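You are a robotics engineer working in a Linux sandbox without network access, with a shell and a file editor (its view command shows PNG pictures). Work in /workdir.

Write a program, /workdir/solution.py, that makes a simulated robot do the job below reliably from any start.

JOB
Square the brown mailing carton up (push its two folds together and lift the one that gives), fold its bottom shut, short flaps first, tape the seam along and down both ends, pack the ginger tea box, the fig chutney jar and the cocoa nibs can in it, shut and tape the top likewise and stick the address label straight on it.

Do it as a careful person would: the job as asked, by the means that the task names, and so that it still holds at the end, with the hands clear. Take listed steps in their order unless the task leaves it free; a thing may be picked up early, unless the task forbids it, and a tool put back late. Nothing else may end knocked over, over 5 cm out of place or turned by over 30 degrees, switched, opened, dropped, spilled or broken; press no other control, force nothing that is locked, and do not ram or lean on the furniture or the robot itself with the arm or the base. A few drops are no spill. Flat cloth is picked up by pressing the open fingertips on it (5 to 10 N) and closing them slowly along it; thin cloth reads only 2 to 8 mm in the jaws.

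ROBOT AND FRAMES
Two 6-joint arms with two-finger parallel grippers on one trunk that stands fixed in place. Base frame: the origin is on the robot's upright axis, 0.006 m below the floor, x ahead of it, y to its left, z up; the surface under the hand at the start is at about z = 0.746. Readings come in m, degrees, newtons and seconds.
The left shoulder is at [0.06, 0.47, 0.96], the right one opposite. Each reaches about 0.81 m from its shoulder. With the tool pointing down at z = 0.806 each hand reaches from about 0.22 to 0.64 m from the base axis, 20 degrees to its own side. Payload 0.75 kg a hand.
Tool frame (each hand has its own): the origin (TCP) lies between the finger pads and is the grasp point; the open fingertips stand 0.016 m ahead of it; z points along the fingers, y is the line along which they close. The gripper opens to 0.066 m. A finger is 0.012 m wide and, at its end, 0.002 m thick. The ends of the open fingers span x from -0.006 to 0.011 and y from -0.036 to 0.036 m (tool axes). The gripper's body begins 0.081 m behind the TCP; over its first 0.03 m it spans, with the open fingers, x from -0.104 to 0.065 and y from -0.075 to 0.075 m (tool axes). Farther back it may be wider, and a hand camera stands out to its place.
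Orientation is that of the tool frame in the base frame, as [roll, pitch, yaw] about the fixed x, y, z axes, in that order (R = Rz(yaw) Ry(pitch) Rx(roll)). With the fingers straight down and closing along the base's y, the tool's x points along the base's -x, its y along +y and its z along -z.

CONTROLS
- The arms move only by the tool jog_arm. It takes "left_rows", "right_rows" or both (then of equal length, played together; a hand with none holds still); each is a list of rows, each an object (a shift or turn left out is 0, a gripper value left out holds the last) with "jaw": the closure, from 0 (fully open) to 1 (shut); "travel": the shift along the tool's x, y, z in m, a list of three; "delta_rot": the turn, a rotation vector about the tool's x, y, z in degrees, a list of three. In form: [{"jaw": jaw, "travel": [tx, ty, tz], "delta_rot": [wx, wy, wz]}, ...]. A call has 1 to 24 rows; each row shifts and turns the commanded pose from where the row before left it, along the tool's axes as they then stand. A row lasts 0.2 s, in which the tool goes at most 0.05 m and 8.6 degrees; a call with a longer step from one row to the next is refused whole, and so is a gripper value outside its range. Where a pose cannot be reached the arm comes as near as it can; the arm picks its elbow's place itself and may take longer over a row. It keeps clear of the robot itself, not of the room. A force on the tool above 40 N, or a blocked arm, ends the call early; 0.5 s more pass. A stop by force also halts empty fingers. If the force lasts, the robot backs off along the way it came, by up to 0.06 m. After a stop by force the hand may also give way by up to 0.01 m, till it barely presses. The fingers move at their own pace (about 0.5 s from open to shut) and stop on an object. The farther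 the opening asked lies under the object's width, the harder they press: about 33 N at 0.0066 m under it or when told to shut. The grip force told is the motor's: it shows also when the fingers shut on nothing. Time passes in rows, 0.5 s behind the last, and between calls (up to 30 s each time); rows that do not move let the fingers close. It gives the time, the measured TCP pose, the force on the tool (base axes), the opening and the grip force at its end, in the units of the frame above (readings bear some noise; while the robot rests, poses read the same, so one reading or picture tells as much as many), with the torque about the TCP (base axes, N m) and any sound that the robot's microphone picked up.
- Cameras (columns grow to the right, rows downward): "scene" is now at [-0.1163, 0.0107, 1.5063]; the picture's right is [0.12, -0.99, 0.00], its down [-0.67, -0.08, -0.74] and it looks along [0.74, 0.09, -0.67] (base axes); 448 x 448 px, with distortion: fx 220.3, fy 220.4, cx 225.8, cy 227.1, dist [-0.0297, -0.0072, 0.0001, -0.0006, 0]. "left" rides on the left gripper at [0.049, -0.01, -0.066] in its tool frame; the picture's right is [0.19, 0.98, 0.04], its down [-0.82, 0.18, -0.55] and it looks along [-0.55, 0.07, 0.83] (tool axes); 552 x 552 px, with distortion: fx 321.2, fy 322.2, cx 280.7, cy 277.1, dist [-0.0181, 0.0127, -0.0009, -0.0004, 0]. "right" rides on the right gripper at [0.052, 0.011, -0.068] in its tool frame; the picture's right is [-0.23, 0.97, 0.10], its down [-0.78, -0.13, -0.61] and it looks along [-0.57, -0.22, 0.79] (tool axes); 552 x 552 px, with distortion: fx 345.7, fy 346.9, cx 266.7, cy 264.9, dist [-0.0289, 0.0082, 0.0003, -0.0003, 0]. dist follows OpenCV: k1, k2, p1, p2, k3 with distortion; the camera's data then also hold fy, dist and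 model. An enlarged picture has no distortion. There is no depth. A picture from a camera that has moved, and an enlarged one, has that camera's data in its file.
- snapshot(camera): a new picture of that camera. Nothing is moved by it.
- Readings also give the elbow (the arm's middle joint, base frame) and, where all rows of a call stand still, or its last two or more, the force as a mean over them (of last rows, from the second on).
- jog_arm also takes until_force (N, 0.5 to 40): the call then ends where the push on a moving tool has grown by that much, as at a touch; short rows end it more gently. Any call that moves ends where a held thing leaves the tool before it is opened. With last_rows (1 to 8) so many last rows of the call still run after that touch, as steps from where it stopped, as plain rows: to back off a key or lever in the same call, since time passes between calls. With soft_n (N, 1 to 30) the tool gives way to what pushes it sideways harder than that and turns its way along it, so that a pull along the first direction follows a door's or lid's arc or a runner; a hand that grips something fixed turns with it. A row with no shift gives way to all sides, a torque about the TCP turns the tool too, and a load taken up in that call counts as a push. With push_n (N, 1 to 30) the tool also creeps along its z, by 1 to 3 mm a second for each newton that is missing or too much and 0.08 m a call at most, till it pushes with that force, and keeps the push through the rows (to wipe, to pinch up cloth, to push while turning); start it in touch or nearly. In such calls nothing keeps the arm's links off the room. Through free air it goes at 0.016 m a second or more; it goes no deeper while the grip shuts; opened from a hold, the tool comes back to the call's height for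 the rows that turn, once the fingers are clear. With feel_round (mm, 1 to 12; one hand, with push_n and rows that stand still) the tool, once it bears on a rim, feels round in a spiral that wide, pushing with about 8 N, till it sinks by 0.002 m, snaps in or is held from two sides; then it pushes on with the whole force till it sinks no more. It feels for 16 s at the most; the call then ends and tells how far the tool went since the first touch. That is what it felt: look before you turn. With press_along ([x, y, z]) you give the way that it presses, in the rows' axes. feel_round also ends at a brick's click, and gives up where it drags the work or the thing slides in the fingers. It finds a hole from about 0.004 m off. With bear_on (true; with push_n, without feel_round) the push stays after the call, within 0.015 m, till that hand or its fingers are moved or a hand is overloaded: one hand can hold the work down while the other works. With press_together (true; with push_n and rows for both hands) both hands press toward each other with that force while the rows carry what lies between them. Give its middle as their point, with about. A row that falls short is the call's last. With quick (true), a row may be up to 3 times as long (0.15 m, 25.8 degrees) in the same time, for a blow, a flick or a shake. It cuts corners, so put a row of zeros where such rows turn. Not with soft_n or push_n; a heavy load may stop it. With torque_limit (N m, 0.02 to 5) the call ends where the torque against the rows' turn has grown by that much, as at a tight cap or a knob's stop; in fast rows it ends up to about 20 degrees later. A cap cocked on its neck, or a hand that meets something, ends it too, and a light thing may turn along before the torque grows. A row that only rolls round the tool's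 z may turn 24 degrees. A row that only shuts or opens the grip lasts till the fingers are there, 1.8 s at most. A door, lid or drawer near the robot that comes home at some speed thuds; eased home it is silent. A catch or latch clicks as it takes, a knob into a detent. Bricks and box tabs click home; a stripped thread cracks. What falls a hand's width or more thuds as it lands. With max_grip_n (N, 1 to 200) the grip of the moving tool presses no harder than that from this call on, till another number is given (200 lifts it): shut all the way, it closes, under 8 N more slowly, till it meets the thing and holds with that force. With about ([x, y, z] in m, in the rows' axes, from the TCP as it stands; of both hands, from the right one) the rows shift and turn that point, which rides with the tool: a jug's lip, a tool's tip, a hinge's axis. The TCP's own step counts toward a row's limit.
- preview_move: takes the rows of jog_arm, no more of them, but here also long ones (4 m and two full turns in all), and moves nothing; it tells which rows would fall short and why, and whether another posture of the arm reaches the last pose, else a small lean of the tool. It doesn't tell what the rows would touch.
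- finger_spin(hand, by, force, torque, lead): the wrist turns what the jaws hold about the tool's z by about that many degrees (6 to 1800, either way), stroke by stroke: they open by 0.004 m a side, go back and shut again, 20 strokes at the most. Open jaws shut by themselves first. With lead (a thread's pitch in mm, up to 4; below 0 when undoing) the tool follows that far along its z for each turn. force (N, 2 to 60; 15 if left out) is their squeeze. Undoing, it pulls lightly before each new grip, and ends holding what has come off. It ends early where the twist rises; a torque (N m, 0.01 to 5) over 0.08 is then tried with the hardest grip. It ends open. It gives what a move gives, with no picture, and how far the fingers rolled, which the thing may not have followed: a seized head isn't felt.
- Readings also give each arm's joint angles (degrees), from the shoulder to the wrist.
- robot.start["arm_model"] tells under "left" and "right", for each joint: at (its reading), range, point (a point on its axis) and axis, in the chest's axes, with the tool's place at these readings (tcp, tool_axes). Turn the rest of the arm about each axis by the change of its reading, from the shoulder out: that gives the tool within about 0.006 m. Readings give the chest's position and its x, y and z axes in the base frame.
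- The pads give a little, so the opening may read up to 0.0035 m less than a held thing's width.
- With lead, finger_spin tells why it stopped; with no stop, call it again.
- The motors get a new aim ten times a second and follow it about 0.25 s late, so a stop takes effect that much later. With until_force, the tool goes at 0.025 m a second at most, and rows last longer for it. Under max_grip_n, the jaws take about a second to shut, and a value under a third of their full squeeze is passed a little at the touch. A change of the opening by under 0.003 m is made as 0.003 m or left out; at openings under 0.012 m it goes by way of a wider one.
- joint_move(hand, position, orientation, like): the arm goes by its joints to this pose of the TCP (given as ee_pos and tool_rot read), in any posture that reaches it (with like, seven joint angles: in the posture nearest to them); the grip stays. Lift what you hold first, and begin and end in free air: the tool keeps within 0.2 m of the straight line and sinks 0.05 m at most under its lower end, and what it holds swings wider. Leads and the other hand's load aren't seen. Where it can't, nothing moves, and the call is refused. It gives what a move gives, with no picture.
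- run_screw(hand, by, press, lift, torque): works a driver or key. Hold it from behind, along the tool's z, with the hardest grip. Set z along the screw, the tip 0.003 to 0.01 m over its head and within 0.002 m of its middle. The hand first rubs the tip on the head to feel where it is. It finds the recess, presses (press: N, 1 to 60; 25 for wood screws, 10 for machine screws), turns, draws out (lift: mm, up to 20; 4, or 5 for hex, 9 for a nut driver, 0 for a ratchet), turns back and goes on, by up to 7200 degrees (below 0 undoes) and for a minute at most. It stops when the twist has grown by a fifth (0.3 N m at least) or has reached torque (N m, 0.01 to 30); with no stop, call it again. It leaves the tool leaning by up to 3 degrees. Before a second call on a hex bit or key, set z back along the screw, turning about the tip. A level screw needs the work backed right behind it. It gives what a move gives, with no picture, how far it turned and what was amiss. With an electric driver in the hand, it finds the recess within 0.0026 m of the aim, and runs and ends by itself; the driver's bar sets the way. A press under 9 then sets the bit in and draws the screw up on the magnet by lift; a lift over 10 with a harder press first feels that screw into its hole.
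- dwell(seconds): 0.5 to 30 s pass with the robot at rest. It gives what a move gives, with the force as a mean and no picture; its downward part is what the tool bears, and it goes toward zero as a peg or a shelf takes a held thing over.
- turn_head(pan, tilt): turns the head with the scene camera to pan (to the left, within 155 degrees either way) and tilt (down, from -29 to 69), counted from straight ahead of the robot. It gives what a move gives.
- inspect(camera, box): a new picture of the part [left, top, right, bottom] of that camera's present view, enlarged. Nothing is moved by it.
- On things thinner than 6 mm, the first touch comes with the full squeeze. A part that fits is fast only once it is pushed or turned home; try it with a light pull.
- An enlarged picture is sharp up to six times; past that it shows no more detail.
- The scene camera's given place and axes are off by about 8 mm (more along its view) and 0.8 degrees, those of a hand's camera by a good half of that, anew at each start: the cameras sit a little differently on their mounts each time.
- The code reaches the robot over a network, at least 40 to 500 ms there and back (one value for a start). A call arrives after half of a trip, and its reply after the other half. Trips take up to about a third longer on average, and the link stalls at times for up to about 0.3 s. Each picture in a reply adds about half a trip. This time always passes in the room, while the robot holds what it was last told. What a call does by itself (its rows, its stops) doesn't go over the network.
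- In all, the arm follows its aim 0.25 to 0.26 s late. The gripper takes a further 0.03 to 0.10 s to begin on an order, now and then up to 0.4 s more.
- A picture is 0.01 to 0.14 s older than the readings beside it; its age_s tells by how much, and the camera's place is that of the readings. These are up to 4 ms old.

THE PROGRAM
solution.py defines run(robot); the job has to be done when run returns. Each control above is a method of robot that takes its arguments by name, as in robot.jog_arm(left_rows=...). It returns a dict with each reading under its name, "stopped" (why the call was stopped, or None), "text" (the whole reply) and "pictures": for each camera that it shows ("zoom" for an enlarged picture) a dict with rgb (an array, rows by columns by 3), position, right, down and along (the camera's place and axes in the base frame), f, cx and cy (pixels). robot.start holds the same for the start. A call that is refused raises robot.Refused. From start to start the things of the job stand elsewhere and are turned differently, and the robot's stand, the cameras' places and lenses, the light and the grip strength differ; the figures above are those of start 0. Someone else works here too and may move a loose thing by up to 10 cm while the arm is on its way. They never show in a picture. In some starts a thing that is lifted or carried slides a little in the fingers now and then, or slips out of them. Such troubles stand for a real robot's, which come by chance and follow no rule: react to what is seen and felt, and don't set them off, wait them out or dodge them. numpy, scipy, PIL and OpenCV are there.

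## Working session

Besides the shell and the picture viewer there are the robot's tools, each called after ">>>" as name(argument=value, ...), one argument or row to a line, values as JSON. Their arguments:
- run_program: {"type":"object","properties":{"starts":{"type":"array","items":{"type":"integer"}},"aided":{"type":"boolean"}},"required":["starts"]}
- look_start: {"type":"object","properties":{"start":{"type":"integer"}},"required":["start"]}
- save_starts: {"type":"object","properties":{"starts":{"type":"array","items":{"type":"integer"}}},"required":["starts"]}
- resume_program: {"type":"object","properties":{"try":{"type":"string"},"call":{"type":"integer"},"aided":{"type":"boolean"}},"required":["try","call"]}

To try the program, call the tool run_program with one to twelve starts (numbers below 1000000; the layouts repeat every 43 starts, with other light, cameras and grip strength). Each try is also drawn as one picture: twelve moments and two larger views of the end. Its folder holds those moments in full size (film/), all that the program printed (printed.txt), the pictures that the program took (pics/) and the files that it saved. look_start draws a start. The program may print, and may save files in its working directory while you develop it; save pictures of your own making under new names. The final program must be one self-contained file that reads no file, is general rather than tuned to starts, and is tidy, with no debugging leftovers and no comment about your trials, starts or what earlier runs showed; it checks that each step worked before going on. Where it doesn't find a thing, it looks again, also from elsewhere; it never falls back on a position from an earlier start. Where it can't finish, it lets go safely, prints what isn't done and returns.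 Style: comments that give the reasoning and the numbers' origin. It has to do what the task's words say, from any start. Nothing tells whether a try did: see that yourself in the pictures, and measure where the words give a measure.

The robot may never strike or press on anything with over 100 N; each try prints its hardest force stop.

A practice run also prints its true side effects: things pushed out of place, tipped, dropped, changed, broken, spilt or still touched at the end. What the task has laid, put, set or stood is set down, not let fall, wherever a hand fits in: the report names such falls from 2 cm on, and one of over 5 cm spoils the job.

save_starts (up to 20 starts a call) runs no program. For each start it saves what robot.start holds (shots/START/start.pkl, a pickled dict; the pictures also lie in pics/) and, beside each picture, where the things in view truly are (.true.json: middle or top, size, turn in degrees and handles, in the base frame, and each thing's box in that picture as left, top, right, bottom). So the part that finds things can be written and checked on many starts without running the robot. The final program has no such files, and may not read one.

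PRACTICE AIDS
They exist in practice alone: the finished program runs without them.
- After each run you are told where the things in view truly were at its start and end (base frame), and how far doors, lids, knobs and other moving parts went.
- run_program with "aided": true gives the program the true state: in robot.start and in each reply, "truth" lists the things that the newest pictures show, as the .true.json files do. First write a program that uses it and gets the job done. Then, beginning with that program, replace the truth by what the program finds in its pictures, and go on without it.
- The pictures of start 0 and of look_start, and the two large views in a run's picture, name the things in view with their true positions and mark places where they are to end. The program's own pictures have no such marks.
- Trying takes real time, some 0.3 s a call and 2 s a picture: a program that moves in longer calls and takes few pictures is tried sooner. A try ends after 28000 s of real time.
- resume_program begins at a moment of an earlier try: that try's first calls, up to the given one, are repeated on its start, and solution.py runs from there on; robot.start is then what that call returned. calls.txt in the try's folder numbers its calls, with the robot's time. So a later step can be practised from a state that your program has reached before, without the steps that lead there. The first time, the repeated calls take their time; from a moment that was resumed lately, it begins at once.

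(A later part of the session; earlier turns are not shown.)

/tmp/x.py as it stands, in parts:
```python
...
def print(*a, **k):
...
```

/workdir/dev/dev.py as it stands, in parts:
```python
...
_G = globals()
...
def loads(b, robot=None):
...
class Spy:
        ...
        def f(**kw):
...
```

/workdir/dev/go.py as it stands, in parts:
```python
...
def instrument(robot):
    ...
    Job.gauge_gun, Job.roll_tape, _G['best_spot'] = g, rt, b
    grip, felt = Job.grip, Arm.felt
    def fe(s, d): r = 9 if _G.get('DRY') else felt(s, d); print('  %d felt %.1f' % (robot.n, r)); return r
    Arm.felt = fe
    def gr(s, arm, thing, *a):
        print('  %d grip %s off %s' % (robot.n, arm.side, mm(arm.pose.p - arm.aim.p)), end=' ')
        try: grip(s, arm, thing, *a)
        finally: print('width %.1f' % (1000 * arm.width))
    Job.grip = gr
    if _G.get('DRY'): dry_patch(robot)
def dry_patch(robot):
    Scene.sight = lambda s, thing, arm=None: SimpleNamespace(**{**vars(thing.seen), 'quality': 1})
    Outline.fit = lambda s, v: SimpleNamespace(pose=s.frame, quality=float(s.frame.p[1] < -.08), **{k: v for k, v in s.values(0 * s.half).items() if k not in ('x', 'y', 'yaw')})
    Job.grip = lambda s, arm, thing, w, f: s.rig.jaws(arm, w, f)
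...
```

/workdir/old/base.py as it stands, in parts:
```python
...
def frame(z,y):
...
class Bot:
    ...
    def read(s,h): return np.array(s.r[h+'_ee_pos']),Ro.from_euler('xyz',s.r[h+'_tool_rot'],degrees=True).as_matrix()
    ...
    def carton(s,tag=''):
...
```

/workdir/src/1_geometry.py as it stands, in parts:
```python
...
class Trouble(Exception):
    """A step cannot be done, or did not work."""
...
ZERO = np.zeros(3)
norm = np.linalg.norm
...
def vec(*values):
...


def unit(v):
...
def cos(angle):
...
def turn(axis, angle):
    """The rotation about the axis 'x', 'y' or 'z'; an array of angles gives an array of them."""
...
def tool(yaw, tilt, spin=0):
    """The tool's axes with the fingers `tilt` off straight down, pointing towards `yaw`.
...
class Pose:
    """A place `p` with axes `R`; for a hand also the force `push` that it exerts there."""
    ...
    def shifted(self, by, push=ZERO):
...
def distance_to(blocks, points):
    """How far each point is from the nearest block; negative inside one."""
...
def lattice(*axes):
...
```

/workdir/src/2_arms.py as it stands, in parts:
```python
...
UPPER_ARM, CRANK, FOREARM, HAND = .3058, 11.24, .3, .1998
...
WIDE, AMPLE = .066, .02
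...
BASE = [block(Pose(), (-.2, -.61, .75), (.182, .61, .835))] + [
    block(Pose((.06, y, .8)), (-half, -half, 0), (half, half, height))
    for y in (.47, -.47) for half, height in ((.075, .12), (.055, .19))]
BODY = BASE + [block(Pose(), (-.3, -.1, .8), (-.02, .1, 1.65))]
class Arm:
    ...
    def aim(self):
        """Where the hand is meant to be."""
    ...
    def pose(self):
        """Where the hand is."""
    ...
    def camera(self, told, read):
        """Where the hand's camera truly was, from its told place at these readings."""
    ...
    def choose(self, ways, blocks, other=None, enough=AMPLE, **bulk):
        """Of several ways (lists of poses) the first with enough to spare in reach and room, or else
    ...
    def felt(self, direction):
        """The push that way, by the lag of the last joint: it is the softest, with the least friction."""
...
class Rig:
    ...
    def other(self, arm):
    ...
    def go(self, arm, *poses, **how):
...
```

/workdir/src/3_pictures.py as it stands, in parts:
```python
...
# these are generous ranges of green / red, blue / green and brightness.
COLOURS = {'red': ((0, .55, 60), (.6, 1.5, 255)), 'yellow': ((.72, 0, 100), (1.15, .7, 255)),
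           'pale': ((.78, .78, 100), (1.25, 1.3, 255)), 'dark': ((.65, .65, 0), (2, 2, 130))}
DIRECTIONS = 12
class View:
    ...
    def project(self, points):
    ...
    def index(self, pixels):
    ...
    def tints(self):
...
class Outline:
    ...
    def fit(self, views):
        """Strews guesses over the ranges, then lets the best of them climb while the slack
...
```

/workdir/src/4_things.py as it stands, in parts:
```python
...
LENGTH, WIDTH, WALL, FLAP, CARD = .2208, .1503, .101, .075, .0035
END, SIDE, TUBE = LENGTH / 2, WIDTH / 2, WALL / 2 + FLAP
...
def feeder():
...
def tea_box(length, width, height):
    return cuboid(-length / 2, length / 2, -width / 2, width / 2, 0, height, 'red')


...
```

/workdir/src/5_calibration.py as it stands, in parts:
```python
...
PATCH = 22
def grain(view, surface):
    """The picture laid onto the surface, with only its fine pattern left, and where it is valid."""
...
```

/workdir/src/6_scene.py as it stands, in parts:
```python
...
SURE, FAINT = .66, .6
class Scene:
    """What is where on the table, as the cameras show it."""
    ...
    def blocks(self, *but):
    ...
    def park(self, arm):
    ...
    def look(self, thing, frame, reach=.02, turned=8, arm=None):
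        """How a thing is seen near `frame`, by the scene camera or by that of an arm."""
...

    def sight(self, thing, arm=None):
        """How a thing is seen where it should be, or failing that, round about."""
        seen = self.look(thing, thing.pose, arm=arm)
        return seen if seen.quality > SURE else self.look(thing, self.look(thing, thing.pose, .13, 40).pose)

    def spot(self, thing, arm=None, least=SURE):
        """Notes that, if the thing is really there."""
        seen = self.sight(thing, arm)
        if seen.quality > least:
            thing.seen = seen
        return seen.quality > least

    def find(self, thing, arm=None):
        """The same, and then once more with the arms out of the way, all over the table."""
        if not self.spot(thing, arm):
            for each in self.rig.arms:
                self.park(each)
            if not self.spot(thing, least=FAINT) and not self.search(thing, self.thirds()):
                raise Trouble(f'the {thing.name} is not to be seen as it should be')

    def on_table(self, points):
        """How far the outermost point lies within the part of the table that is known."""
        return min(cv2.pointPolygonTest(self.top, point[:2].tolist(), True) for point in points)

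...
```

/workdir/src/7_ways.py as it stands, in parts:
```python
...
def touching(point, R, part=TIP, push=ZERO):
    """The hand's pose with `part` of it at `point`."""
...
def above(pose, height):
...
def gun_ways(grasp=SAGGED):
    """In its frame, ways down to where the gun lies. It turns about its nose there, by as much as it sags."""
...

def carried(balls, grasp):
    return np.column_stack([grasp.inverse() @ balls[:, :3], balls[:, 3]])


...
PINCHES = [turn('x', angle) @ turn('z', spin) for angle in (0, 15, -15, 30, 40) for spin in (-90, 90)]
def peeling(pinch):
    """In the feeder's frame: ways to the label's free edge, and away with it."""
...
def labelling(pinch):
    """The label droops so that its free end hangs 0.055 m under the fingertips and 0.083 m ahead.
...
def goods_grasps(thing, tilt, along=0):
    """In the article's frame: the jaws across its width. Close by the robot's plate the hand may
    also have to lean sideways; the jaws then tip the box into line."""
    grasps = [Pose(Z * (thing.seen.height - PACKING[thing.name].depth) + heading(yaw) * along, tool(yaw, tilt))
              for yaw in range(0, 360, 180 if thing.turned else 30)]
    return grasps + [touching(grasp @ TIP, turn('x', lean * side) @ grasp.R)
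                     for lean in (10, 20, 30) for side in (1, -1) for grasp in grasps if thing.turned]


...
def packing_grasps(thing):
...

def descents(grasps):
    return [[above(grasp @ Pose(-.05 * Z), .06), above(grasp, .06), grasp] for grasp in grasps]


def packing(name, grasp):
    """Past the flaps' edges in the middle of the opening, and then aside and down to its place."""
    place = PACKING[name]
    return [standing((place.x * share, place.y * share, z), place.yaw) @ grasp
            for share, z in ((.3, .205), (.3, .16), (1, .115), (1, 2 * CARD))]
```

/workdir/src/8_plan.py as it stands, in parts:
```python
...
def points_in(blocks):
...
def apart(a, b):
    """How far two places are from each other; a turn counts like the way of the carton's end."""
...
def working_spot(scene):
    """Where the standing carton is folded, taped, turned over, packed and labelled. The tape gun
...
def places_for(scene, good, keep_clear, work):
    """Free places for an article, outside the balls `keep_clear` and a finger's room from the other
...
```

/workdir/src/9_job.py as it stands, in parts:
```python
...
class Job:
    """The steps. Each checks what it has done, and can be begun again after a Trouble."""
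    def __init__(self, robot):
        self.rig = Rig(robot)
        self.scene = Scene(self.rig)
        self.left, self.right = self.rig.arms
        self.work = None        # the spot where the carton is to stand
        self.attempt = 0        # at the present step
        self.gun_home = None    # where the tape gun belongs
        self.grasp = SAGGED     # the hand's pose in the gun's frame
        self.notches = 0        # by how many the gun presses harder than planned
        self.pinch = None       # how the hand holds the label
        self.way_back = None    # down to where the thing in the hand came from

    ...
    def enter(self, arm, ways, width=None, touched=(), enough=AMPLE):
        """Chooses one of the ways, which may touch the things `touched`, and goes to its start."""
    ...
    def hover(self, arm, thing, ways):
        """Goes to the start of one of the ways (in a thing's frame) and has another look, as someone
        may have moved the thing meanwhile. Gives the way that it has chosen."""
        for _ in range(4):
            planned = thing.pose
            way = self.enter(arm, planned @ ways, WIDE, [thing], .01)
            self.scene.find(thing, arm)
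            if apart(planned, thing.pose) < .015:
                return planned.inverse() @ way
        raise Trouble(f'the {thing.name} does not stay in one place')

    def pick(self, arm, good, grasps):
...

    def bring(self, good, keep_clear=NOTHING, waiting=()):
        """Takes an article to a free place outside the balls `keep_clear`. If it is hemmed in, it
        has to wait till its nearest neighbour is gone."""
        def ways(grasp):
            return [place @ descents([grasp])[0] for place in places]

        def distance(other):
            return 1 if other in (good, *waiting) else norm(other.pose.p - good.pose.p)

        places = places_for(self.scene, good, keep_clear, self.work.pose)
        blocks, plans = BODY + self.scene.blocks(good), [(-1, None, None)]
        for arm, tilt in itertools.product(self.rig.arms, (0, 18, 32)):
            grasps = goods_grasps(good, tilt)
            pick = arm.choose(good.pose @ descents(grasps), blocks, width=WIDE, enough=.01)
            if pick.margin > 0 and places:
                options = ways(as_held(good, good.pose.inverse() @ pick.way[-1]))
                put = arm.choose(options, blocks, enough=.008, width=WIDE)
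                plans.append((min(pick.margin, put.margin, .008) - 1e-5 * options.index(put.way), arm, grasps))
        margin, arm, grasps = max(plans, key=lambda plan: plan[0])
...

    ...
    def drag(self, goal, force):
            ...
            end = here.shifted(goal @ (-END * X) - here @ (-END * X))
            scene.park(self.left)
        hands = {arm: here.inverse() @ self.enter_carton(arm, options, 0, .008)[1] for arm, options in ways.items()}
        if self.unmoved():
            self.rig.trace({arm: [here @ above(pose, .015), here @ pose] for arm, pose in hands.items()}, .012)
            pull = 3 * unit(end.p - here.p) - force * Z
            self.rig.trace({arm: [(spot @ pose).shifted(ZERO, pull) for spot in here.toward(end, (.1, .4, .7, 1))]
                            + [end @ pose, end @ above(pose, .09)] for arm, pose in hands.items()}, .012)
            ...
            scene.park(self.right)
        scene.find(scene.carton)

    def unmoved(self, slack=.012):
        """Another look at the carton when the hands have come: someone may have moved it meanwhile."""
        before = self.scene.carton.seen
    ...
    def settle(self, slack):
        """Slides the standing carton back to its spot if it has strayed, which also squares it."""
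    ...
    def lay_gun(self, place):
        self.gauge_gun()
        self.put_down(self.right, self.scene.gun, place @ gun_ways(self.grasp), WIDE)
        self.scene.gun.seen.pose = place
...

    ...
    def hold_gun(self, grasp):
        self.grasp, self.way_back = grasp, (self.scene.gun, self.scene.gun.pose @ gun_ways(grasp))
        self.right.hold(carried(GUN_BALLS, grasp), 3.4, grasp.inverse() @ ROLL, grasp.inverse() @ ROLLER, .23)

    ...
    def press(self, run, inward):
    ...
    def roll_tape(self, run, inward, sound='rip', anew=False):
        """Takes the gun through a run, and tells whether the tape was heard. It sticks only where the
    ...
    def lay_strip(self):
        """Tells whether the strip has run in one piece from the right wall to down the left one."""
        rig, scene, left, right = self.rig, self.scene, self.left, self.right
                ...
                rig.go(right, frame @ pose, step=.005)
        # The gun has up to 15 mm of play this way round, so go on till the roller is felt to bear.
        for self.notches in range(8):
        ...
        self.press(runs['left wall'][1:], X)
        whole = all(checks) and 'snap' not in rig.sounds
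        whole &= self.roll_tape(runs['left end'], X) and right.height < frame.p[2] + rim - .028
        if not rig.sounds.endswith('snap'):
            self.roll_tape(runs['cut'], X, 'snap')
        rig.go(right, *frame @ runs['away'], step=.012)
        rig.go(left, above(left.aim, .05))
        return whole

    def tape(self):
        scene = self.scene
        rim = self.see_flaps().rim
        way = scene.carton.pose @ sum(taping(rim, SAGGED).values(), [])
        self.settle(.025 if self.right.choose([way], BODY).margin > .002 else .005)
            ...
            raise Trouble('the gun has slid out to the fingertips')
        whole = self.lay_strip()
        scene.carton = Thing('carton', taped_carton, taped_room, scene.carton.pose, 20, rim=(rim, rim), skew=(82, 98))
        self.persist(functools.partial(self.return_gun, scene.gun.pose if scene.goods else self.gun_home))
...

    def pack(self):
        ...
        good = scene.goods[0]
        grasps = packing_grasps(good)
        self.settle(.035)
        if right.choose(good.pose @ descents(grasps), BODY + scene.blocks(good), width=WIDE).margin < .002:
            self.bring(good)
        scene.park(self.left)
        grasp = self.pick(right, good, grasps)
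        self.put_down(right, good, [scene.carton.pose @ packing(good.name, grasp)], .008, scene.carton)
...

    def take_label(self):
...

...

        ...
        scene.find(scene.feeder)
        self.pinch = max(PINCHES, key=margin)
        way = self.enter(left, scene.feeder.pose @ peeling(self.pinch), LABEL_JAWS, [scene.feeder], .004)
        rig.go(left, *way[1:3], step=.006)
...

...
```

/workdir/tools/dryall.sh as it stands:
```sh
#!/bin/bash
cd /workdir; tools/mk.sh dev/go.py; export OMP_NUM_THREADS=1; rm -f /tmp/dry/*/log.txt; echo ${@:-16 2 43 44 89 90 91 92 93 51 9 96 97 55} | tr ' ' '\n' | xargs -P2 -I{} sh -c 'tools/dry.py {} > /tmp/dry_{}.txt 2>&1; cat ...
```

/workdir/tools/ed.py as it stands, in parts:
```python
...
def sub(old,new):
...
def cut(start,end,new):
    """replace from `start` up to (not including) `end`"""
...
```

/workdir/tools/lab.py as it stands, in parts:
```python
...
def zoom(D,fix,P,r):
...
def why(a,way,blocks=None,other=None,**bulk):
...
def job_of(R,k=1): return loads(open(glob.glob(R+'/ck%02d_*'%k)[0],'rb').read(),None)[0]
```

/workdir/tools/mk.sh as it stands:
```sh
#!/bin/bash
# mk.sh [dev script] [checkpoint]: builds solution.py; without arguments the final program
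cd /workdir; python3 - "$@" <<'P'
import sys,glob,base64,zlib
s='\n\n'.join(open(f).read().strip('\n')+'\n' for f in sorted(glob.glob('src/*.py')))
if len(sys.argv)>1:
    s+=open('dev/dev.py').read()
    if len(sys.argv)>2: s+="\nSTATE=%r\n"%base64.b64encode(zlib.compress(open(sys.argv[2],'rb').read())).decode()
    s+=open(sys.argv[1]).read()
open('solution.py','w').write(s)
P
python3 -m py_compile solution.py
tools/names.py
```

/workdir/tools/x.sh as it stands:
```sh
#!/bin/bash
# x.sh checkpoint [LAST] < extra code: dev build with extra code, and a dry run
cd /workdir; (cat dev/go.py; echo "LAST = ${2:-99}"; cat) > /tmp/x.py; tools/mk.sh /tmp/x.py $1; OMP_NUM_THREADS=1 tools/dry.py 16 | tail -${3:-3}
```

```bash
cd /workdir; cat > /tmp/e2.py <<'E'
exec(open('/workdir/tools/lab.py').read())
D=loads(open('/tmp/ends.pkl','rb').read(),None)
o=[]
for name,v,s in D:
    d=unit(v.camera.p-s.pose@vec(-END,0,s.rim)); o.append('%s:%.0f(%.0f)'%(name.split(' n')[0],np.degrees(np.arcsin(-d@s.pose.R[:,0])),s.pose.yaw))
print(', '.join(o))
E
python3 /tmp/e2.py; grep -h -m1 "  spot" runs/10[0-3]_*/log.txt runs/09[2-9]_*/log.txt | cut -c1-32 | sort -u | tr '\n' ' '; cat tools/lab.py | head -40; ls runs/103_start94/*.pkl runs/103_start97/*.pkl runs/103_start98/*.pkl runs/103_start95/*.pkl| tr '\n' ' '
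```

```text
89 4:15(-76), 89 11:15(-74), 96 4:14(-77), 96 4:13(-77), 96 4:15(-76), 96 11:15(-74), 100 4:17(-71), 100 11:17(-69), 100 11:15(-73), 101 4:15(-75), 101 11:16(-74), 102 4:18(-71), 102 4:18(-70), 102 11:15(-74), 103 4:18(-69), 93 4:17(-72), 93 11:15(-73), 96 4:16(-73), 96 11:17(-70), 101 4:19(-70), 101 11:15(-76), 103 4:18(-70), 104 4:18(-68), 104 11:16(-70), 89 4:17(-73), 89 11:15(-74), 92 4:17(-67), 92 11:15(-69), 94 4:15(-75), 94 11:15(-72), 94 11:16(-71), 94 11:17(-70), 94 11:14(-76), 95 4:17(-74), 95 11:15(-76), 97 4:18(-69), 97 11:16(-71), 98 4:16(-74), 98 4:16(-74), 98 11:15(-74), 99 4:16(-73)
  spot (0.320 -0.215 -80) 0.003    spot (0.350 -0.215 -76) 0.009    spot (0.350 -0.215 -76) 0.010    spot (0.350 -0.215 -76) 0.012    spot (0.350 -0.215 -76) 0.013    spot (0.350 -0.215 -76) 0.014    spot (0.365 -0.170 -68) 0.002    spot (0.365 -0.170 -68) 0.003    spot (0.365 -0.200 -72) 0.006    spot (0.365 -0.200 -72) 0.009    spot (0.365 -0.200 -72) 0.010    spot (0.365 -0.215 -76) 0.010    spot (0.380 -0.200 -72) 0.006    spot (0.395 -0.200 -72) 0.004    spot (0.395 -0.200 -72) 0.005  import sys,time,pickle; sys.path.insert(0,'/workdir/tools'); import dry
globals().update({k:v for k,v in dry.load().items() if k[:2]!='__' and k!='print'})
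ALL='16 2 43 44 89 90 91 92 93 51 9 96 97 55'.split()
def cal(st):
    z,p,R,off=pickle.load(open(f'/tmp/cal{st}.pkl','rb')); return z,Pose(p,R)
def zoom(D,fix,P,r):
    w=View(D['scene'],fix); u,v=w.project(P); h=w.focal*r/((P-w.camera.p)@w.camera.R[:,2]); return View(dry.synth(D,[u-h,v-h,u+h,v+h]),fix)
def sheet(ims,cols,size=None,out='/tmp/m.png'):
    ims=[cv2.resize(i,(size,size),interpolation=cv2.INTER_AREA) if size else i for i in ims]; ims+=[0*ims[0]]*(-len(ims)%cols)
    cv2.imwrite(out,np.vstack([np.hstack(ims[i:i+cols]) for i in range(0,len(ims),cols)])[...,::-1])
def plane(view,F,half,n=448,tick=.02):
    a=np.linspace(-half,half,n); G=np.stack([*np.meshgrid(a,-a),np.zeros((n,n))],-1)
    im=cv2.remap(view.rgb,view.project(F@G).astype(np.float32),None,1)
    for x in np.arange(-20,21)*tick:
        for y in np.arange(-20,21)*tick: cv2.circle(im,(round((x+half)/2/half*(n-1)),round((half-y)/2/half*(n-1))),3 if x==y==0 else 1,(0,255,0),-1)
    return im
def why(a,way,blocks=None,other=None,**bulk):
    out=[]
    for bend in(1,-1):
        q,m=a.solve(way,bend); span=norm(a.links(q)[1]-a.shoulder.p,axis=1); mo=q-a.offset; tl=np.minimum(mo-JOINT_LOW,JOINT_HIGH-mo); i,j=np.unravel_index(tl.argmin(),tl.shape); c=a.clearance(q,BODY if blocks is None else blocks,other,**bulk)
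        out.append((min(m,c.min()),f'bend{bend:+d} span {span.max():.3f}@{span.argmax()} joint{j+1} left {tl.min():.0f}@{i} q5 {np.abs(q[:,4]).min():.0f}@{np.abs(q[:,4]).argmin()} leap {np.abs(np.diff(q,axis=0)).max(initial=0):.0f} clear {c.min():.3f}@{c.argmin()}'))
    return max(out)[1]
import glob,json,re
def view_at(R,n,seat=None):
    calls=[int(l.split()[0]) for l in open(R+'/calls.txt') if l.split()[-1]=='inspect']; f=sorted(glob.glob(R+'/pics/*_zoom.png'),key=lambda f:int(f.split('/')[-1].split('_')[0]))
    assert len(calls)==len(f),(len(calls),len(f)); f=f[calls.index(n)]; d=json.load(open(f[:-3]+'json')); d['rgb']=cv2.imread(f)[...,::-1].copy(); v=View(d)
    if seat: v.camera=v.camera@seat
    return v
def job_of(R,k=1): return loads(open(glob.glob(R+'/ck%02d_*'%k)[0],'rb').read(),None)[0]
runs/103_start94/ck01_65.pkl runs/103_start94/ck02_157.pkl runs/103_start94/ck03_169.pkl runs/103_start94/ck04_192.pkl runs/103_start94/ck05_257.pkl runs/103_start94/ck06_267.pkl runs/103_start94/ck07_276.pkl runs/103_start94/ck08_305.pkl runs/103_start94/ck09_331.pkl runs/103_start94/ck10_346.pkl runs/103_start94/ck11_369.pkl runs/103_start94/fits.pkl runs/103_start94/log.pkl runs/103_start95/ck01_65.pkl runs/103_start95/ck02_129.pkl runs/103_start95/ck03_140.pkl runs/103_start95/ck04_163.pkl runs/103_start95/ck05_219.pkl runs/103_start95/ck06_232.pkl runs/103_start95/ck07_241.pkl runs/103_start95/ck08_274.pkl runs/103_start95/ck09_303.pkl runs/103_start95/ck10_331.pkl runs/103_start95/ck11_354.pkl runs/103_start95/ck12_414.pkl runs/103_start95/ck13_442.pkl runs/103_start95/fits.pkl runs/103_start95/log.pkl runs/103_start97/ck01_65.pkl runs/103_start97/ck02_190.pkl runs/103_start97/ck03_199.pkl runs/103_start97/ck04_222.pkl runs/103_start97/ck05_276.pkl runs/103_start97/ck06_287.pkl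 runs/103_start97/ck07_296.pkl runs/103_start97/ck08_324.pkl runs/103_start97/ck09_338.pkl runs/103_start97/ck10_365.pkl runs/103_start97/ck11_388.pkl runs/103_start97/ck12_465.pkl runs/103_start97/ck13_493.pkl runs/103_start97/fits.pkl runs/103_start97/log.pkl runs/103_start98/ck01_65.pkl runs/103_start98/ck02_142.pkl runs/103_start98/ck03_152.pkl runs/103_start98/ck04_175.pkl runs/103_start98/ck05_307.pkl runs/103_start98/ck06_318.pkl runs/103_start98/ck07_327.pkl runs/103_start98/ck08_340.pkl runs/103_start98/ck09_353.pkl runs/103_start98/ck10_381.pkl runs/103_start98/ck11_404.pkl runs/103_start98/ck12_454.pkl runs/103_start98/ck13_480.pkl runs/103_start98/fits.pkl runs/103_start98/log.pkl 
```

```bash
cd /workdir; for a in "95 400" "98 293" "97 436"; do set -- $a; echo "== $1"; grep -n -B4 -A1 "TROUBLE n=$2" runs/103_start$1/log.txt | cut -c1-250; tools/lb.py 103_start$1 $(($2-3)) $2 r; done
```

```text
== 95
398 r [ -27   26  102 -143  -43   95] [ 525 -605  827] off [ 2  0 -1] P [0 0 0] F [-11   5  -1]
399 r [ -27   36  104 -132  -35   83] [ 522 -607  748] off [1 3 1] P [ 0  0 -4] F [ 3 -2 13]
400 r [ -27   36  104 -132  -35   84] [ 521 -598  750] off [0 0 0] P [0 0 0] F [ 4 -2  0]
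== 98
291 r [ -61   10  135 -120  -26   78] [ 310 -734  816] off [0 1 0] P [0 0 0] F [ 1 -2  1]
292 r [-61  25 136 -87 -23  42] [ 307 -734  737] off [0 3 1] P [ 0  0 -4] F [-2  9 16]
293 r [-61  25 137 -88 -24  42] [ 307 -725  738] off [0 0 0] P [0 0 0] F [-3  0  3]
== 97
435 r [  4  14 133 -68  30 113] [ 431 -539  808] off [-2  3 -3] P [0 0 0] F [-9 -1  0]
436 r [  5  28 132 -95  28 146] [ 431 -535  737] off [0 0 0] P [0 0 0] F [-2  1  6]
```

```bash
cd /workdir; cat > /tmp/l1.py <<'E'
exec(open('/workdir/tools/lab.py').read())
job=job_of('runs/103_start92',12); sc=job.scene; L=job.left
print([ (t.name,np.round(t.pose.p,3),round(t.pose.yaw)) for t in (sc.carton,sc.feeder,sc.gun,sc.leaflet)])
for a in (0,15,30,40,50,60):
  for spin in (-90,90):
    p=turn('x',a)@turn('z',spin)
    print(a,spin,'|'.join(why(L,sc.feeder.pose@w,BODY+sc.blocks(sc.feeder),width=0)[7:] for w in peeling(p)[1:]),'|| %.3f'%L.choose(sc.carton.pose@[labelling(p)],BODY+sc.blocks(sc.carton),width=0).margin)
E
python3 /tmp/l1.py
```

```text
[('carton', array([ 0.365, -0.165,  0.74 ]), -69), ('label feeder', array([ 0.522, -0.043,  0.74 ]), -88), ('tape gun', array([ 0.271, -0.73 ,  0.769]), -1), ('leaflet', array([ 0.55 , -0.443,  0.74 ]), -11)]
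0 -90 span 0.557@2 joint2 left 10@2 q5 61@2 leap 6 clear -0.030@2 || 0.010
0 90 span 0.563@2 joint2 left 9@2 q5 62@2 leap 6 clear -0.030@2 || 0.010
15 -90 span 0.508@2 joint2 left 19@2 q5 43@2 leap 9 clear -0.018@2 || 0.020
15 90 span 0.513@2 joint2 left 19@2 q5 43@2 leap 9 clear -0.020@2 || 0.020
30 -90 span 0.470@2 joint2 left 24@2 q5 31@2 leap 14 clear -0.007@3 || 0.020
30 90 span 0.474@2 joint2 left 23@2 q5 31@2 leap 14 clear -0.007@3 || 0.020
40 -90 span 0.454@2 joint2 left 24@2 q5 26@5 leap 13 clear -0.002@1 || 0.020
40 90 span 0.456@2 joint2 left 24@2 q5 26@5 leap 13 clear -0.002@1 || 0.020
50 -90 span 0.447@2 joint2 left 23@2 q5 26@5 leap 9 clear 0.003@4 || 0.006
50 90 span 0.448@2 joint2 left 24@2 q5 26@5 leap 9 clear 0.003@4 || 0.009
60 -90 span 0.450@2 joint2 left 21@2 q5 33@5 leap 9 clear 0.002@4 || -0.033
60 90 span 0.449@2 joint2 left 22@2 q5 33@5 leap 9 clear 0.002@4 || -0.025
```

```bash
cd /workdir; for s in 95 98 97; do echo "== $s"; grep -B3 "TROUBLE" runs/103_start$s/log.txt | grep -B3 "stopped" | cut -c1-330; python3 - <<E
exec(open('/workdir/tools/lab.py').read())
print('table',job_of('runs/103_start$s').scene.table)
E
done
```

```text
== 95
table 0.7458149173263593
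== 98
table 0.7334603098063066
== 97
  90 enter left -0.000 #8 [-53.   6. 123. -34.  37.  23.] ['pick', 'hover']
  92 look tea_box(hand) q0.82 (0.233 0.102 -54) moved [0 2] length=0.0754 width=0.0446 height=0.0558 err [  8 -10] -1 [0.091, 0.042, 0.064]
   TXT 93 stopped in row 11 (left hand): the force on the tool passed its limit at 40 N (the readings are from after the stop); the commanded pose is now the measured one
TROUBLE n=93 square_up make_room clear bring pick trace _logged_play play: a move was stopped: stopped in row 11 (left hand): the force on the tool passed its limit at 40 N (the readings are from after the stop); the commanded pose is now the measured one
--
  104 look can(hand) q0.97 (0.311 0.107 -90) moved [-1  0] width=0.0537 height=0.0651 err [1 3] -0 [0.051, 0.051, 0.067]
  105 grip right off [ 0 -2 -1] width 50.5
   TXT 107 stopped in row 7 (right hand): the held thing left the tool; the commanded pose is now the measured one
TROUBLE n=107 square_up make_room clear bring pick trace _logged_play play: a move was stopped: stopped in row 7 (right hand): the held thing left the tool; the commanded pose is now the measured one
table 0.7333318760636262
```

```bash
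cd /workdir; for a in "95 400" "98 293" "97 436"; do set -- $a; echo "== $1"; grep -B2 -A2 "TXT $2" runs/103_start$1/log.txt | cut -c1-420; done
```

```text
== 95
  390 rolled [-123   13   61] harder 0 h[ 2  6 -4] slope 68 side -8 roller [-136  -16   51] wall [-107   -8] w21.4
  396 gauge: roller moved [1 0 7] lean 36 | grip 29.0 true h[2 3 0] slope 114 side -9 roller [179 -52 191] wall [-107   -9]
   TXT 400 stopped in row 1 (right hand): the force on the tool passed its limit at 48 N (the readings are from after the stop); the commanded pose is now the measured one
Trying again, as a move was stopped: stopped in row 1 (right hand): the force on the tool passed its limit at 48 N (the readings are from after the stop); the commanded pose is now the measured one.
  413 look tape_gun q0.79 (0.551 -0.564 28) moved [6 8]  err [3 1] 1 
== 98
  282 rolled [-104   10  139] harder 7 h[ 7  8 -2] slope 44 side -11 roller [-117  -26  110] wall [-108   -4] w23.2
  288 gauge: roller moved [ 1  0 -2] lean 38 | grip 26.8 true h[2 5 4] slope 115 side -5 roller [185 -55 186] wall [-109   -5]
   TXT 293 stopped in row 1 (right hand): the force on the tool passed its limit at 60 N (the readings are from after the stop); the commanded pose is now the measured one
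Trying again, as a move was stopped: stopped in row 1 (right hand): the force on the tool passed its limit at 60 N (the readings are from after the stop); the commanded pose is now the measured one.
  306 look tape_gun q0.77 (0.350 -0.722 -9) moved [4 1]  err [8 4] 2 
== 97
  427 rolled [-138   12   67] harder 0 h[16  3  5] slope 67 side -0 roller [-137    3   50] wall [-108   -2] w20.8
  433 gauge: roller moved [13  0  1] lean 40 | grip 22.6 true h[ 2  1 -8] slope 111 side -1 roller [198 -84 167] wall [-109   -4]
   TXT 436 stopped in row 11 (right hand): the force on the tool passed its limit at 40 N (the readings are from after the stop); the commanded pose is now the measured on
Trying again, as a move was stopped: stopped in row 11 (right hand): the force on the tool passed its limit at 40 N (the readings are from after the stop); the commanded pose is now the measured one.
  449 look tape_gun q0.88 (0.425 -0.703 -53) moved [ 6 -6]  err [3 2] 0 
```

```bash
cd /workdir; cp -r src old/src_0800; cat > /tmp/ed1.py <<'E'
import sys; sys.path.insert(0,'/workdir/tools')
from ed import *
# tape
cut('''        # The gun has up to 15 mm of play''','''        if not rig.sounds.endswith('snap')''','''        whole = all(checks) and 'snap' not in rig.sounds
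        # The gun has up to 20 mm of play this way round, so go on till the roller is heard or felt
        # to bear. The carton may slide from 1.4 N on, so less and less has to do.
        self.notches, rig.sounds = 0, ''
        for force in np.linspace(2, 1, 8):
            self.press(runs['left wall'][:1], X)
            if right.felt(frame.R @ X) > (1 if rig.sounds else force):
                break
            runs = {name: Pose(X * .003) @ run for name, run in runs.items()}
        self.press(runs['left wall'][1:], X)
        self.roll_tape(runs['left end'], X)
''')
sub('''"""Tells whether the strip has run in one piece from the right wall to down the left one."""''','''"""Tells whether the strip was heard to run in one piece up the right wall and along the seam."""''')
sub('''        whole = self.lay_strip()
''','''        if self.lay_strip():
            self.sealed = rim
''')
sub('''        scene.find(scene.carton)
        if not whole:
            raise Trouble('the tape has not run in one piece')
''','''        scene.park(self.left)
        scene.find(scene.carton)
        # A further strip adds to the ones before; it is not worth it for the last few millimetres.
        if self.sealed != rim or scene.taped_down() < .046 - .006 * self.attempt:
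            raise Trouble('the tape does not run along the seam and down both ends')
''')
sub('''        self.pinch = None ''','''        self.sealed = None      # the rim whose seam has been taped last
        self.pinch = None ''')
sub('''    def on_table(self, points):''','''    def taped_down(self):
        """How far the tape runs down the carton's left end. It is a deeper brown than the card
        beside it, which has 1.7 times as much blue for its red, or more."""
        seen, depths = self.carton.seen, np.arange(.02, .06, .003)
        points = seen.pose @ np.array([[(y * cos(seen.skew) - END - CARD / 2, y, seen.rim + 2 * CARD - depth)
                                        for y in (-.014, -.006, .006, .014, -.042, -.034, .034, .042)] for depth in depths])
        view = self.zoom(points)
        blue = view.tints[view.index(view.project(points))][..., :2].prod(-1)
        return depths[np.median(blue[:, 4:], 1) < 1.35 * np.median(blue[:, :4], 1)].min(initial=.06)

    def on_table(self, points):''')
# hover
sub('''            if apart(planned, thing.pose) < .015:
                return''','''            if apart(planned, thing.pose) < .015:
                if norm(arm.aim.p - way[0].p) > .001:       # it has made way for the scene camera
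                    self.enter(arm, [way], WIDE, [thing])
                return''')
sub('''COLOURS = {'red': ((0, .55, 60), (.6, 1.5, 255)), 'yellow': ((.72, 0, 100), (1.15, .7, 255)),
           'pale': ((.78, .78, 100), (1.25, 1.3, 255)), 'dark': ((.65, .65, 0), (2, 2, 130))}''','''COLOURS = {'red': ((0, .55, 60), (.6, 1.5, 255)), 'orange': ((0, .2, 60), (.6, 1.5, 255)),
           'yellow': ((.72, 0, 100), (1.15, .7, 255)),
           'pale': ((.78, .78, 100), (1.25, 1.3, 255)), 'dark': ((.65, .65, 0), (2, 2, 130))}''')
sub("0, height, 'red')","0, height, 'orange')")
cut('''    def sight(self''','''    def find(self''','''    def sight(self, thing, arm=None):
        """How a thing is seen where it should be, or failing that, round about."""
        seen = self.look(thing, thing.pose, arm=arm)
        if seen.quality > SURE:
            return seen
        return max(seen, self.look(thing, self.look(thing, thing.pose, .13, 40).pose), key=lambda fit: fit.quality)

    def spot(self, thing, arm=None, least=SURE):
        """Notes that, if the thing is really there. Close to where it should be, the quality `least` will do."""
        seen = self.sight(thing, arm)
        if seen.quality > (least if norm(seen.pose.p - thing.pose.p) < .04 else SURE):
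            thing.seen = seen
        return thing.seen is seen

''')
cut('''def descents(grasps):''','''def packing(name''','''def descents(grasps):
    """Ways down to the grasps. At first the hand nods about its wrist, for its camera to see the whole article."""
    nod = Pose(-HAND * Z, turn('y', 8)) @ Pose(HAND * Z)
    return [[above(grasp @ Pose(-.05 * Z) @ nod, .06), above(grasp, .06), grasp] for grasp in grasps]


''')
# the box by the plate
sub("for lean in (10, 20, 30) for side","for lean in (10, 20) for side")
sub('''Close by the robot's plate the hand may
    also have''','''Close by something tall the hand may
    also have''')
sub('''    def bring(self, good''','''    def draw_out(self, box):
        """Where the robot's plate leaves no room for a finger beside the box, slides it out with the
        fingertips on its top. It goes mostly lengthwise, as it would tip across its width."""
        def room(move):
            return distance_to(blocks, points_in(box.blocks(box.pose @ Pose(move)))).min()

        while distance_to(BASE, box.pose @ lattice((0,), (-.06, .06), (.07,))).min() < 0:
            blocks, inward = BODY + self.scene.blocks(box), -np.sign(box.pose.R[0, 1])
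            ways = descents([touching((0, .008 * inward, box.seen.height), tool(yaw, tilt))
                             for tilt in (0, 10, -10) for yaw in (90, -90)])
            arm = max(self.rig.arms, key=lambda arm: arm.choose(box.pose @ ways, blocks, width=WIDE).margin)
            self.scene.park(self.rig.other(arm))
            way, before = self.hover(arm, box, ways), box.pose
            hand, move = way[-1], max(lattice((-.065, .065), (-.035, 0, .035), (0,)), key=room)
            self.rig.go(arm, *before @ [way[1], hand, hand.shifted(ZERO, -6 * Z), hand.shifted(move, 3 * unit(move) - 6 * Z),
                                        hand.shifted(move, -6 * Z), way[1].shifted(move), way[0].shifted(move)], step=.008)
            box.seen.pose = before @ Pose(move)
            self.scene.find(box, arm)
            if box.pose.p[0] < before.p[0] + .01:
                raise Trouble(f'the {box.name} has not come along')

    def bring(self, good''')
sub('''        places = places_for(self.scene, good, keep_clear, self.work.pose)
''','''        if good.turned:
            self.draw_out(good)
        places = places_for(self.scene, good, keep_clear, self.work.pose)
''')
sub('''        grasps = packing_grasps(good)
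        self.settle(.035)
''','''        self.settle(.035)
        if good.turned:
            self.draw_out(good)
        grasps = packing_grasps(good)
''')
# gun
sub('''def carried(balls''','''def laying(place, grasp):
    """Ways to lay the gun down, short by what the hand sinks under its push: fingertips that open on the table jam."""
    return above(place, .005) @ gun_ways(grasp)


def carried(balls''')
sub("place @ gun_ways(self.grasp), WIDE)","laying(place, self.grasp), WIDE)")
sub("self.scene.gun.pose @ gun_ways(grasp))","laying(self.scene.gun.pose, grasp))")
# label
sub('''        self.pinch = max(PINCHES, key=margin)
''','''        if max(map(margin, PINCHES)) < .002 and self.attempt % 2 == 0:      # the carton may be in the way
            self.work.pose @= Pose(X * .025)
            self.settle(0)
        self.pinch = max(PINCHES, key=margin)
''')
sub('''    Job.grip = gr
''','''    Job.grip = gr
    down = Scene.taped_down
    def td(s): r = down(s); print('  %d taped down %.3f' % (robot.n, r)); return 1 if _G.get('DRY') else r
    Scene.taped_down = td
''')
E
python3 /tmp/ed1.py; cat src/5_calibration.py
```

```text
# ------------------------------------------------------------------------------- calibration

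# The hands truly lie up to 6 degrees from their readings, some 2 cm at the fingertips, and the
# carton's folds are 7 mm thick. So all three cameras look at the table, patches of its grain
# are matched between their pictures, and one fit gives what makes the pictures agree:
# the table's height, how the scene camera sits, and for each arm its joints' zero errors, how
# it stands on its foot and how its camera sits. These are their likely sizes, in mm and degrees.
SPREAD = np.r_[10, 5, 5, 7, .5, .5, .5, np.tile(np.r_[.6, .6, .6, 2.5, 1.5, 2, 3, 3, 3, .3, .3, .3,
                                                      3, 3, 5, .4, .4, .4], 2)]
GROUND = np.stack(np.meshgrid(np.arange(.1, .85, .001), np.arange(-.9, .45, .001), indexing='ij'), -1)
PATCH = 22


def grain(view, surface):
    """The picture laid onto the surface, with only its fine pattern left, and where it is valid."""
    pixels = view.project(surface).astype(np.float32)
    flat = cv2.remap(view.rgb, pixels, None, cv2.INTER_LINEAR)
    # The robot is dark; and a surface seen from afar or at a slant has no grain left.
    rays = surface - view.camera.p
    sharp = np.einsum('ijk,ijk->ij', rays, rays) < .003 * view.focal * -rays[..., 2]
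    valid = cv2.erode(np.float32(sharp & (flat[..., 0] > 70)), np.ones((9, 9)))

    def mean(image, width):
        return (cv2.GaussianBlur(image * valid, (0, 0), width)
                / (cv2.GaussianBlur(valid, (0, 0), width) + 1e-4))

    light = np.log(cv2.cvtColor(flat, cv2.COLOR_RGB2GRAY) + np.float32(10))
    pattern = mean(light, 1) - mean(light, 4)
    return pattern / (np.sqrt(mean(pattern ** 2, 6)) + .003) * valid, valid


def shift_between(first, second, row, column, reach):
    """By how many cells a patch of the first pattern lies off in the second; None if unclear."""
    def around(image, half):
        return image[row - half:row + half + 1, column - half:column + half + 1]

    like = cv2.matchTemplate(around(second, PATCH + reach), around(first, PATCH), cv2.TM_CCOEFF_NORMED)
    _, best, _, (j, i) = cv2.minMaxLoc(like)
    if best < .5 or min(i, j) == 0 or max(i, j) == 2 * reach:
        return None
    (a, b, c), (d, _, e), (f, g, h) = like[i - 1:i + 2, j - 1:j + 2]
    mixed = (c + f - a - h) / 4
    curve = np.array([[2 * best - b - g, mixed], [mixed, 2 * best - d - e]])
    rival = cv2.circle(like, (j, i), 4, 0, -1).max()
    # Straight grain fixes one direction only, and the carton's flutes repeat.
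    if np.linalg.eigvalsh(curve)[0] < .004 or rival > best - .05:
        return None
    return vec(i, j) - reach + np.linalg.solve(curve, vec(g - b, e - d) / 2)


def match_grain(views, surface, reach, dice):
    """Pairs of sightings of one spot: the views' numbers, and the spot as each of them places it."""
    patterns, valid = zip(*(grain(view, surface) for view in views))
    covered = np.array([cv2.blur(mask, (2 * PATCH, 2 * PATCH)) > .8 for mask in valid])
    pairs, spots = [], []
    edge = PATCH + reach + 2
    for row, column in itertools.product(*(range(edge, size - edge, 18) for size in surface.shape[:2])):
        seen = dice.permutation(np.flatnonzero(covered[:, row, column]))
        for a, b in [*zip(seen, seen[1:]), *zip(seen, seen[2:])]:
            if norm(views[a].camera.p - views[b].camera.p) > .01:
                shift = shift_between(patterns[a], patterns[b], row, column, reach)
                if shift is not None:
                    pairs.append((a, b))
                    spots.append(surface[row, column] + [ZERO, (*shift / 1000, 0)])
    return np.array(pairs), np.array(spots)


def calibrate(shots, arms, table, relief, dice):
    """Corrects the arms from shots (view, arm or None, joint readings) of the table with `relief`
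    lying on it. Gives the table's height, how the scene camera sits, and the outline of the part
    of the table that several pictures have shown to be there."""
    told = [view.camera for view, _, _ in shots]

    def slip(errors):
        return Pose(errors[:3] / 1000, twist(errors[3:]))

    def cameras(errors):
        for arm, (offset, foot, seat) in zip(arms, errors[7:].reshape(2, 3, 6)):
            arm.offset, arm.shoulder, arm.seat = offset, arm.told @ slip(foot), slip(seat)
        return [arm.camera(camera, read) if arm else camera @ slip(errors[1:7])
                for camera, (_, arm, read) in zip(told, shots)]

    def paired(errors):
        places, axes = zip(*((camera.p, camera.R) for camera in cameras(errors)))
        return np.array(places)[pairs] - Z * errors[0] / 1000, np.array(axes)[pairs]

    def misses(errors):
        """How far apart (mm) the two rays of each pair meet the surface."""
        places, axes = paired(errors)
        ways = np.einsum('...ij,...j', axes, rays)
        hits = places + ways * (spots - places)[..., 2:] / ways[..., 2:]
        return 1000 * (hits[:, 0, :2] - hits[:, 1, :2])

    errors, views = np.zeros(len(SPREAD)), [view for view, _, _ in shots]
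    for reach, loose, tight in ((45, 30, 2), (25, 10, 1), (5, 1.5, .5)):
        for view, camera in zip(views, cameras(errors)):
            view.camera = camera.shifted(-Z * errors[0] / 1000)
        pairs, spots = match_grain(views, np.dstack([GROUND, relief + table]), reach, dice)
        if len(pairs) < 100:
            raise Trouble('the table shows too little pattern to calibrate the arms')
        places, axes = paired(errors)
        rays = np.einsum('...ji,...j', axes, spots - places)
        # However many patches a picture has, they share its errors and count as 25 at most.
        share = np.sqrt(np.minimum(1, 25 / np.bincount(pairs.ravel())[pairs].min(1)))
        for tolerance in np.geomspace(loose, tight, 10):
            miss = misses(errors)
            weight = (share / tolerance / (1 + (miss ** 2).sum(1) / tolerance ** 2))[:, None]
            slopes = np.array([((misses(errors + step) - miss) / .01 * weight).ravel()
                               for step in .01 * np.eye(len(errors))])
            errors = errors - np.linalg.solve(slopes @ slopes.T + np.diag(SPREAD ** -2),
                                              slopes @ (miss * weight).ravel() + errors / SPREAD ** 2)
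    agree = norm(misses(errors), axis=1) < 1
    counts = np.bincount(pairs[agree].ravel(), minlength=len(shots))
    for arm in arms:
        if sum(count > 30 for count, shot in zip(counts, shots) if shot[1] is arm) < 5:
            raise Trouble(f'the pictures of the {arm.side} hand do not agree with each other')
    seen, times = np.unique(spots[agree, 0, :2], axis=0, return_counts=True)
    return table + errors[0] / 1000, slip(errors[1:7]), cv2.convexHull(np.float32(seen[times > 1]))
```

```bash
cd /workdir; cat > /tmp/ed2.py <<'E'
import sys; sys.path.insert(0,'/workdir/tools')
from ed import *
sub('''left, and where it is valid."""''','''left, and where it covers a patch."""''')
sub("+ .003) * valid, valid\n","+ .003) * valid, cv2.blur(valid, (2 * PATCH, 2 * PATCH)) > .8\n")
sub('''    patterns, valid = zip(*(grain(view, surface) for view in views))
    covered = np.array([cv2.blur(mask, (2 * PATCH, 2 * PATCH)) > .8 for mask in valid])
''','''    patterns, covered = zip(*(grain(view, surface) for view in views))
''')
sub("np.flatnonzero(covered[:, row, column])","np.flatnonzero([mask[row, column] for mask in covered])")
E
python3 /tmp/ed2.py; tools/mk.sh dev/go.py; cat > /tmp/e3.py <<'E'
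exec(open('/workdir/tools/lab.py').read())
D=loads(open('/tmp/ends.pkl','rb').read(),None)
print(', '.join('%s:%.0f'%(n,1000*Scene.taped_down(SimpleNamespace(carton=SimpleNamespace(seen=s),zoom=lambda p:v))) for n,v,s in D))
E
python3 /tmp/e3.py; ls runs/103_start103/*.pkl runs/103_start105/*.pkl runs/103_start99/*.pkl | tr '\n' ' '; tools/dryall.sh
```

```text
89 4 n249:60, 89 11 n467:60, 96 4 n283:47, 96 4 n337:44, 96 4 n401:60, 96 11 n609:60, 100 4 n206:60, 100 11 n369:20, 100 11 n434:60, 101 4 n230:60, 101 11 n387:60, 102 4 n198:20, 102 4 n257:60, 102 11 n402:60, 103 4 n188:60, 93 4 n201:60, 93 11 n332:20, 96 4 n216:60, 96 11 n419:23, 101 4 n212:60, 101 11 n375:60, 103 4 n191:60, 104 4 n273:60, 104 11 n434:60, 89 4 n237:60, 89 11 n400:60, 92 4 n232:60, 92 11 n388:60, 94 4 n257:60, 94 11 n433:60, 94 11 n496:60, 94 11 n564:60, 94 11 n636:60, 95 4 n219:60, 95 11 n414:60, 97 4 n276:20, 97 11 n465:60, 98 4 n234:50, 98 4 n307:47, 98 11 n454:60, 99 4 n220:60
runs/103_start103/ck01_65.pkl runs/103_start103/ck02_107.pkl runs/103_start103/ck03_117.pkl runs/103_start103/ck04_140.pkl runs/103_start103/ck05_191.pkl runs/103_start103/ck06_202.pkl runs/103_start103/ck07_211.pkl runs/103_start103/fits.pkl runs/103_start103/log.pkl runs/103_start105/ck01_65.pkl runs/103_start105/fits.pkl runs/103_start105/log.pkl runs/103_start99/ck01_65.pkl runs/103_start99/ck02_132.pkl runs/103_start99/ck03_141.pkl runs/103_start99/ck04_164.pkl runs/103_start99/ck05_220.pkl runs/103_start99/ck06_231.pkl runs/103_start99/ck07_240.pkl runs/103_start99/fits.pkl runs/103_start99/log.pkl == dry 2: 273 calls, 15 pics, sim 840 s, cpu 12 s
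== dry 16: 274 calls, 15 pics, sim 864 s, cpu 15 s
== dry 43: 303 calls, 16 pics, sim 945 s, cpu 18 s
== dry 44: 296 calls, 16 pics, sim 919 s, cpu 16 s
== dry 90: 281 calls, 15 pics, sim 889 s, cpu 15 s
== dry 89: 310 calls, 16 pics, sim 963 s, cpu 17 s
== dry 91: 281 calls, 16 pics, sim 879 s, cpu 14 s
== dry 92: 285 calls, 15 pics, sim 874 s, cpu 14 s
== dry 93: 264 calls, 15 pics, sim 813 s, cpu 13 s
== dry 51: 279 calls, 15 pics, sim 839 s, cpu 14 s
== dry 9: 300 calls, 15 pics, sim 934 s, cpu 18 s
== dry 96: 291 calls, 15 pics, sim 903 s, cpu 18 s
== dry 97: 296 calls, 16 pics, sim 925 s, cpu 19 s
== dry 55: 269 calls, 15 pics, sim 825 s, cpu 17 s
```

```bash
cd /workdir; grep -n "def shot\|def hshot\|def watch" -A4 dev/dev.py | head -30; tools/x.sh runs/103_start105/ck01_65.pkl 0 <<'E'
def extra(job,robot):
    box=job.scene.goods[0]
    job.draw_out(box); print(robot.T['ginger tea box'])
    job.work=working_spot(job.scene)
    job.bring(box, job.work.balls)
E
```

```text
58:def shot(job, name, centre, half=.16, models=()):
59-    """a scene zoom with models [(pose, lines)] drawn on it"""
60-    v = job.scene.zoom(centre + half * .7 * lattice(*[(-1, 1)] * 3)); im = v.rgb.copy()
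61-    for pose, lines in models:
62-        for _, l in lines: cv2.polylines(im, [np.int32(np.clip(v.project(pose @ np.array(l, float)), -2000, 2000) * 16)], False, (0, 255, 0), 1, cv2.LINE_AA, 4)
--
65:def hshot(job, arm, name, target, directions, dist=.22, half=.09):
66-    """a hand camera's enlarged picture of a point, from one of the (yaw, tilt) directions"""
67-    ways = [[Pose(target - dist * (tool(y, t + 33) @ Z) - tool(y, t) @ vec(.05, 0, -.067), tool(y, t))] for y, t in directions] + [[Pose(target - dist * (tool(y, t + 33) @ Z) - tool(y, t + 66, 180) @ vec(.05, 0, -.067), tool(y, t + 66, 180))] for y, t in directions]
68-    if directions: job.enter(arm, ways)
69-    v = job.scene.hand_view(arm); c = v.project(target) * 520 / len(v.rgb) + 16; h = min(250, max(46, half * v.scale(target))); c = np.clip(c, h, 552 - h)
--
78:def watch(job, rows=8):
79-    """splits the moves and tells how the carton truly lies after each part"""
80-    call = Rig.call; F = job.scene.carton.pose; R = job.rig.robot
81-    def c(s, control, **k):
82-        if control != 'jog_arm': return call(s, control, **k)
  77 enter right 0.020 #0 [-16.  28.  82.  -0.  79.   0.] ['bring', 'put_down']
The end
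== dry 16: 17 calls, 0 pics, sim 58 s, cpu 5 s
```

```bash
cd /workdir; tail -8 solution.py | cut -c1-200; ls runs | tail -3; OMP_NUM_THREADS=1 tools/dry.py 16 | tail -2
```

```text
    open('fits.pkl', 'wb').write(dumps(FITS)); pickle.dump(LOG, open('log.pkl', 'wb'))
LAST = 99; TRIES = 4; VERBOSE = 'STATE' in _G
LAST = 0
def extra(job,robot):
    box=job.scene.goods[0]
    job.draw_out(box); print(robot.T['ginger tea box'])
    job.work=working_spot(job.scene)
    job.bring(box, job.work.balls)
103_start97
103_start98
103_start99
The end
== dry 16: 17 calls, 0 pics, sim 58 s, cpu 4 s
```

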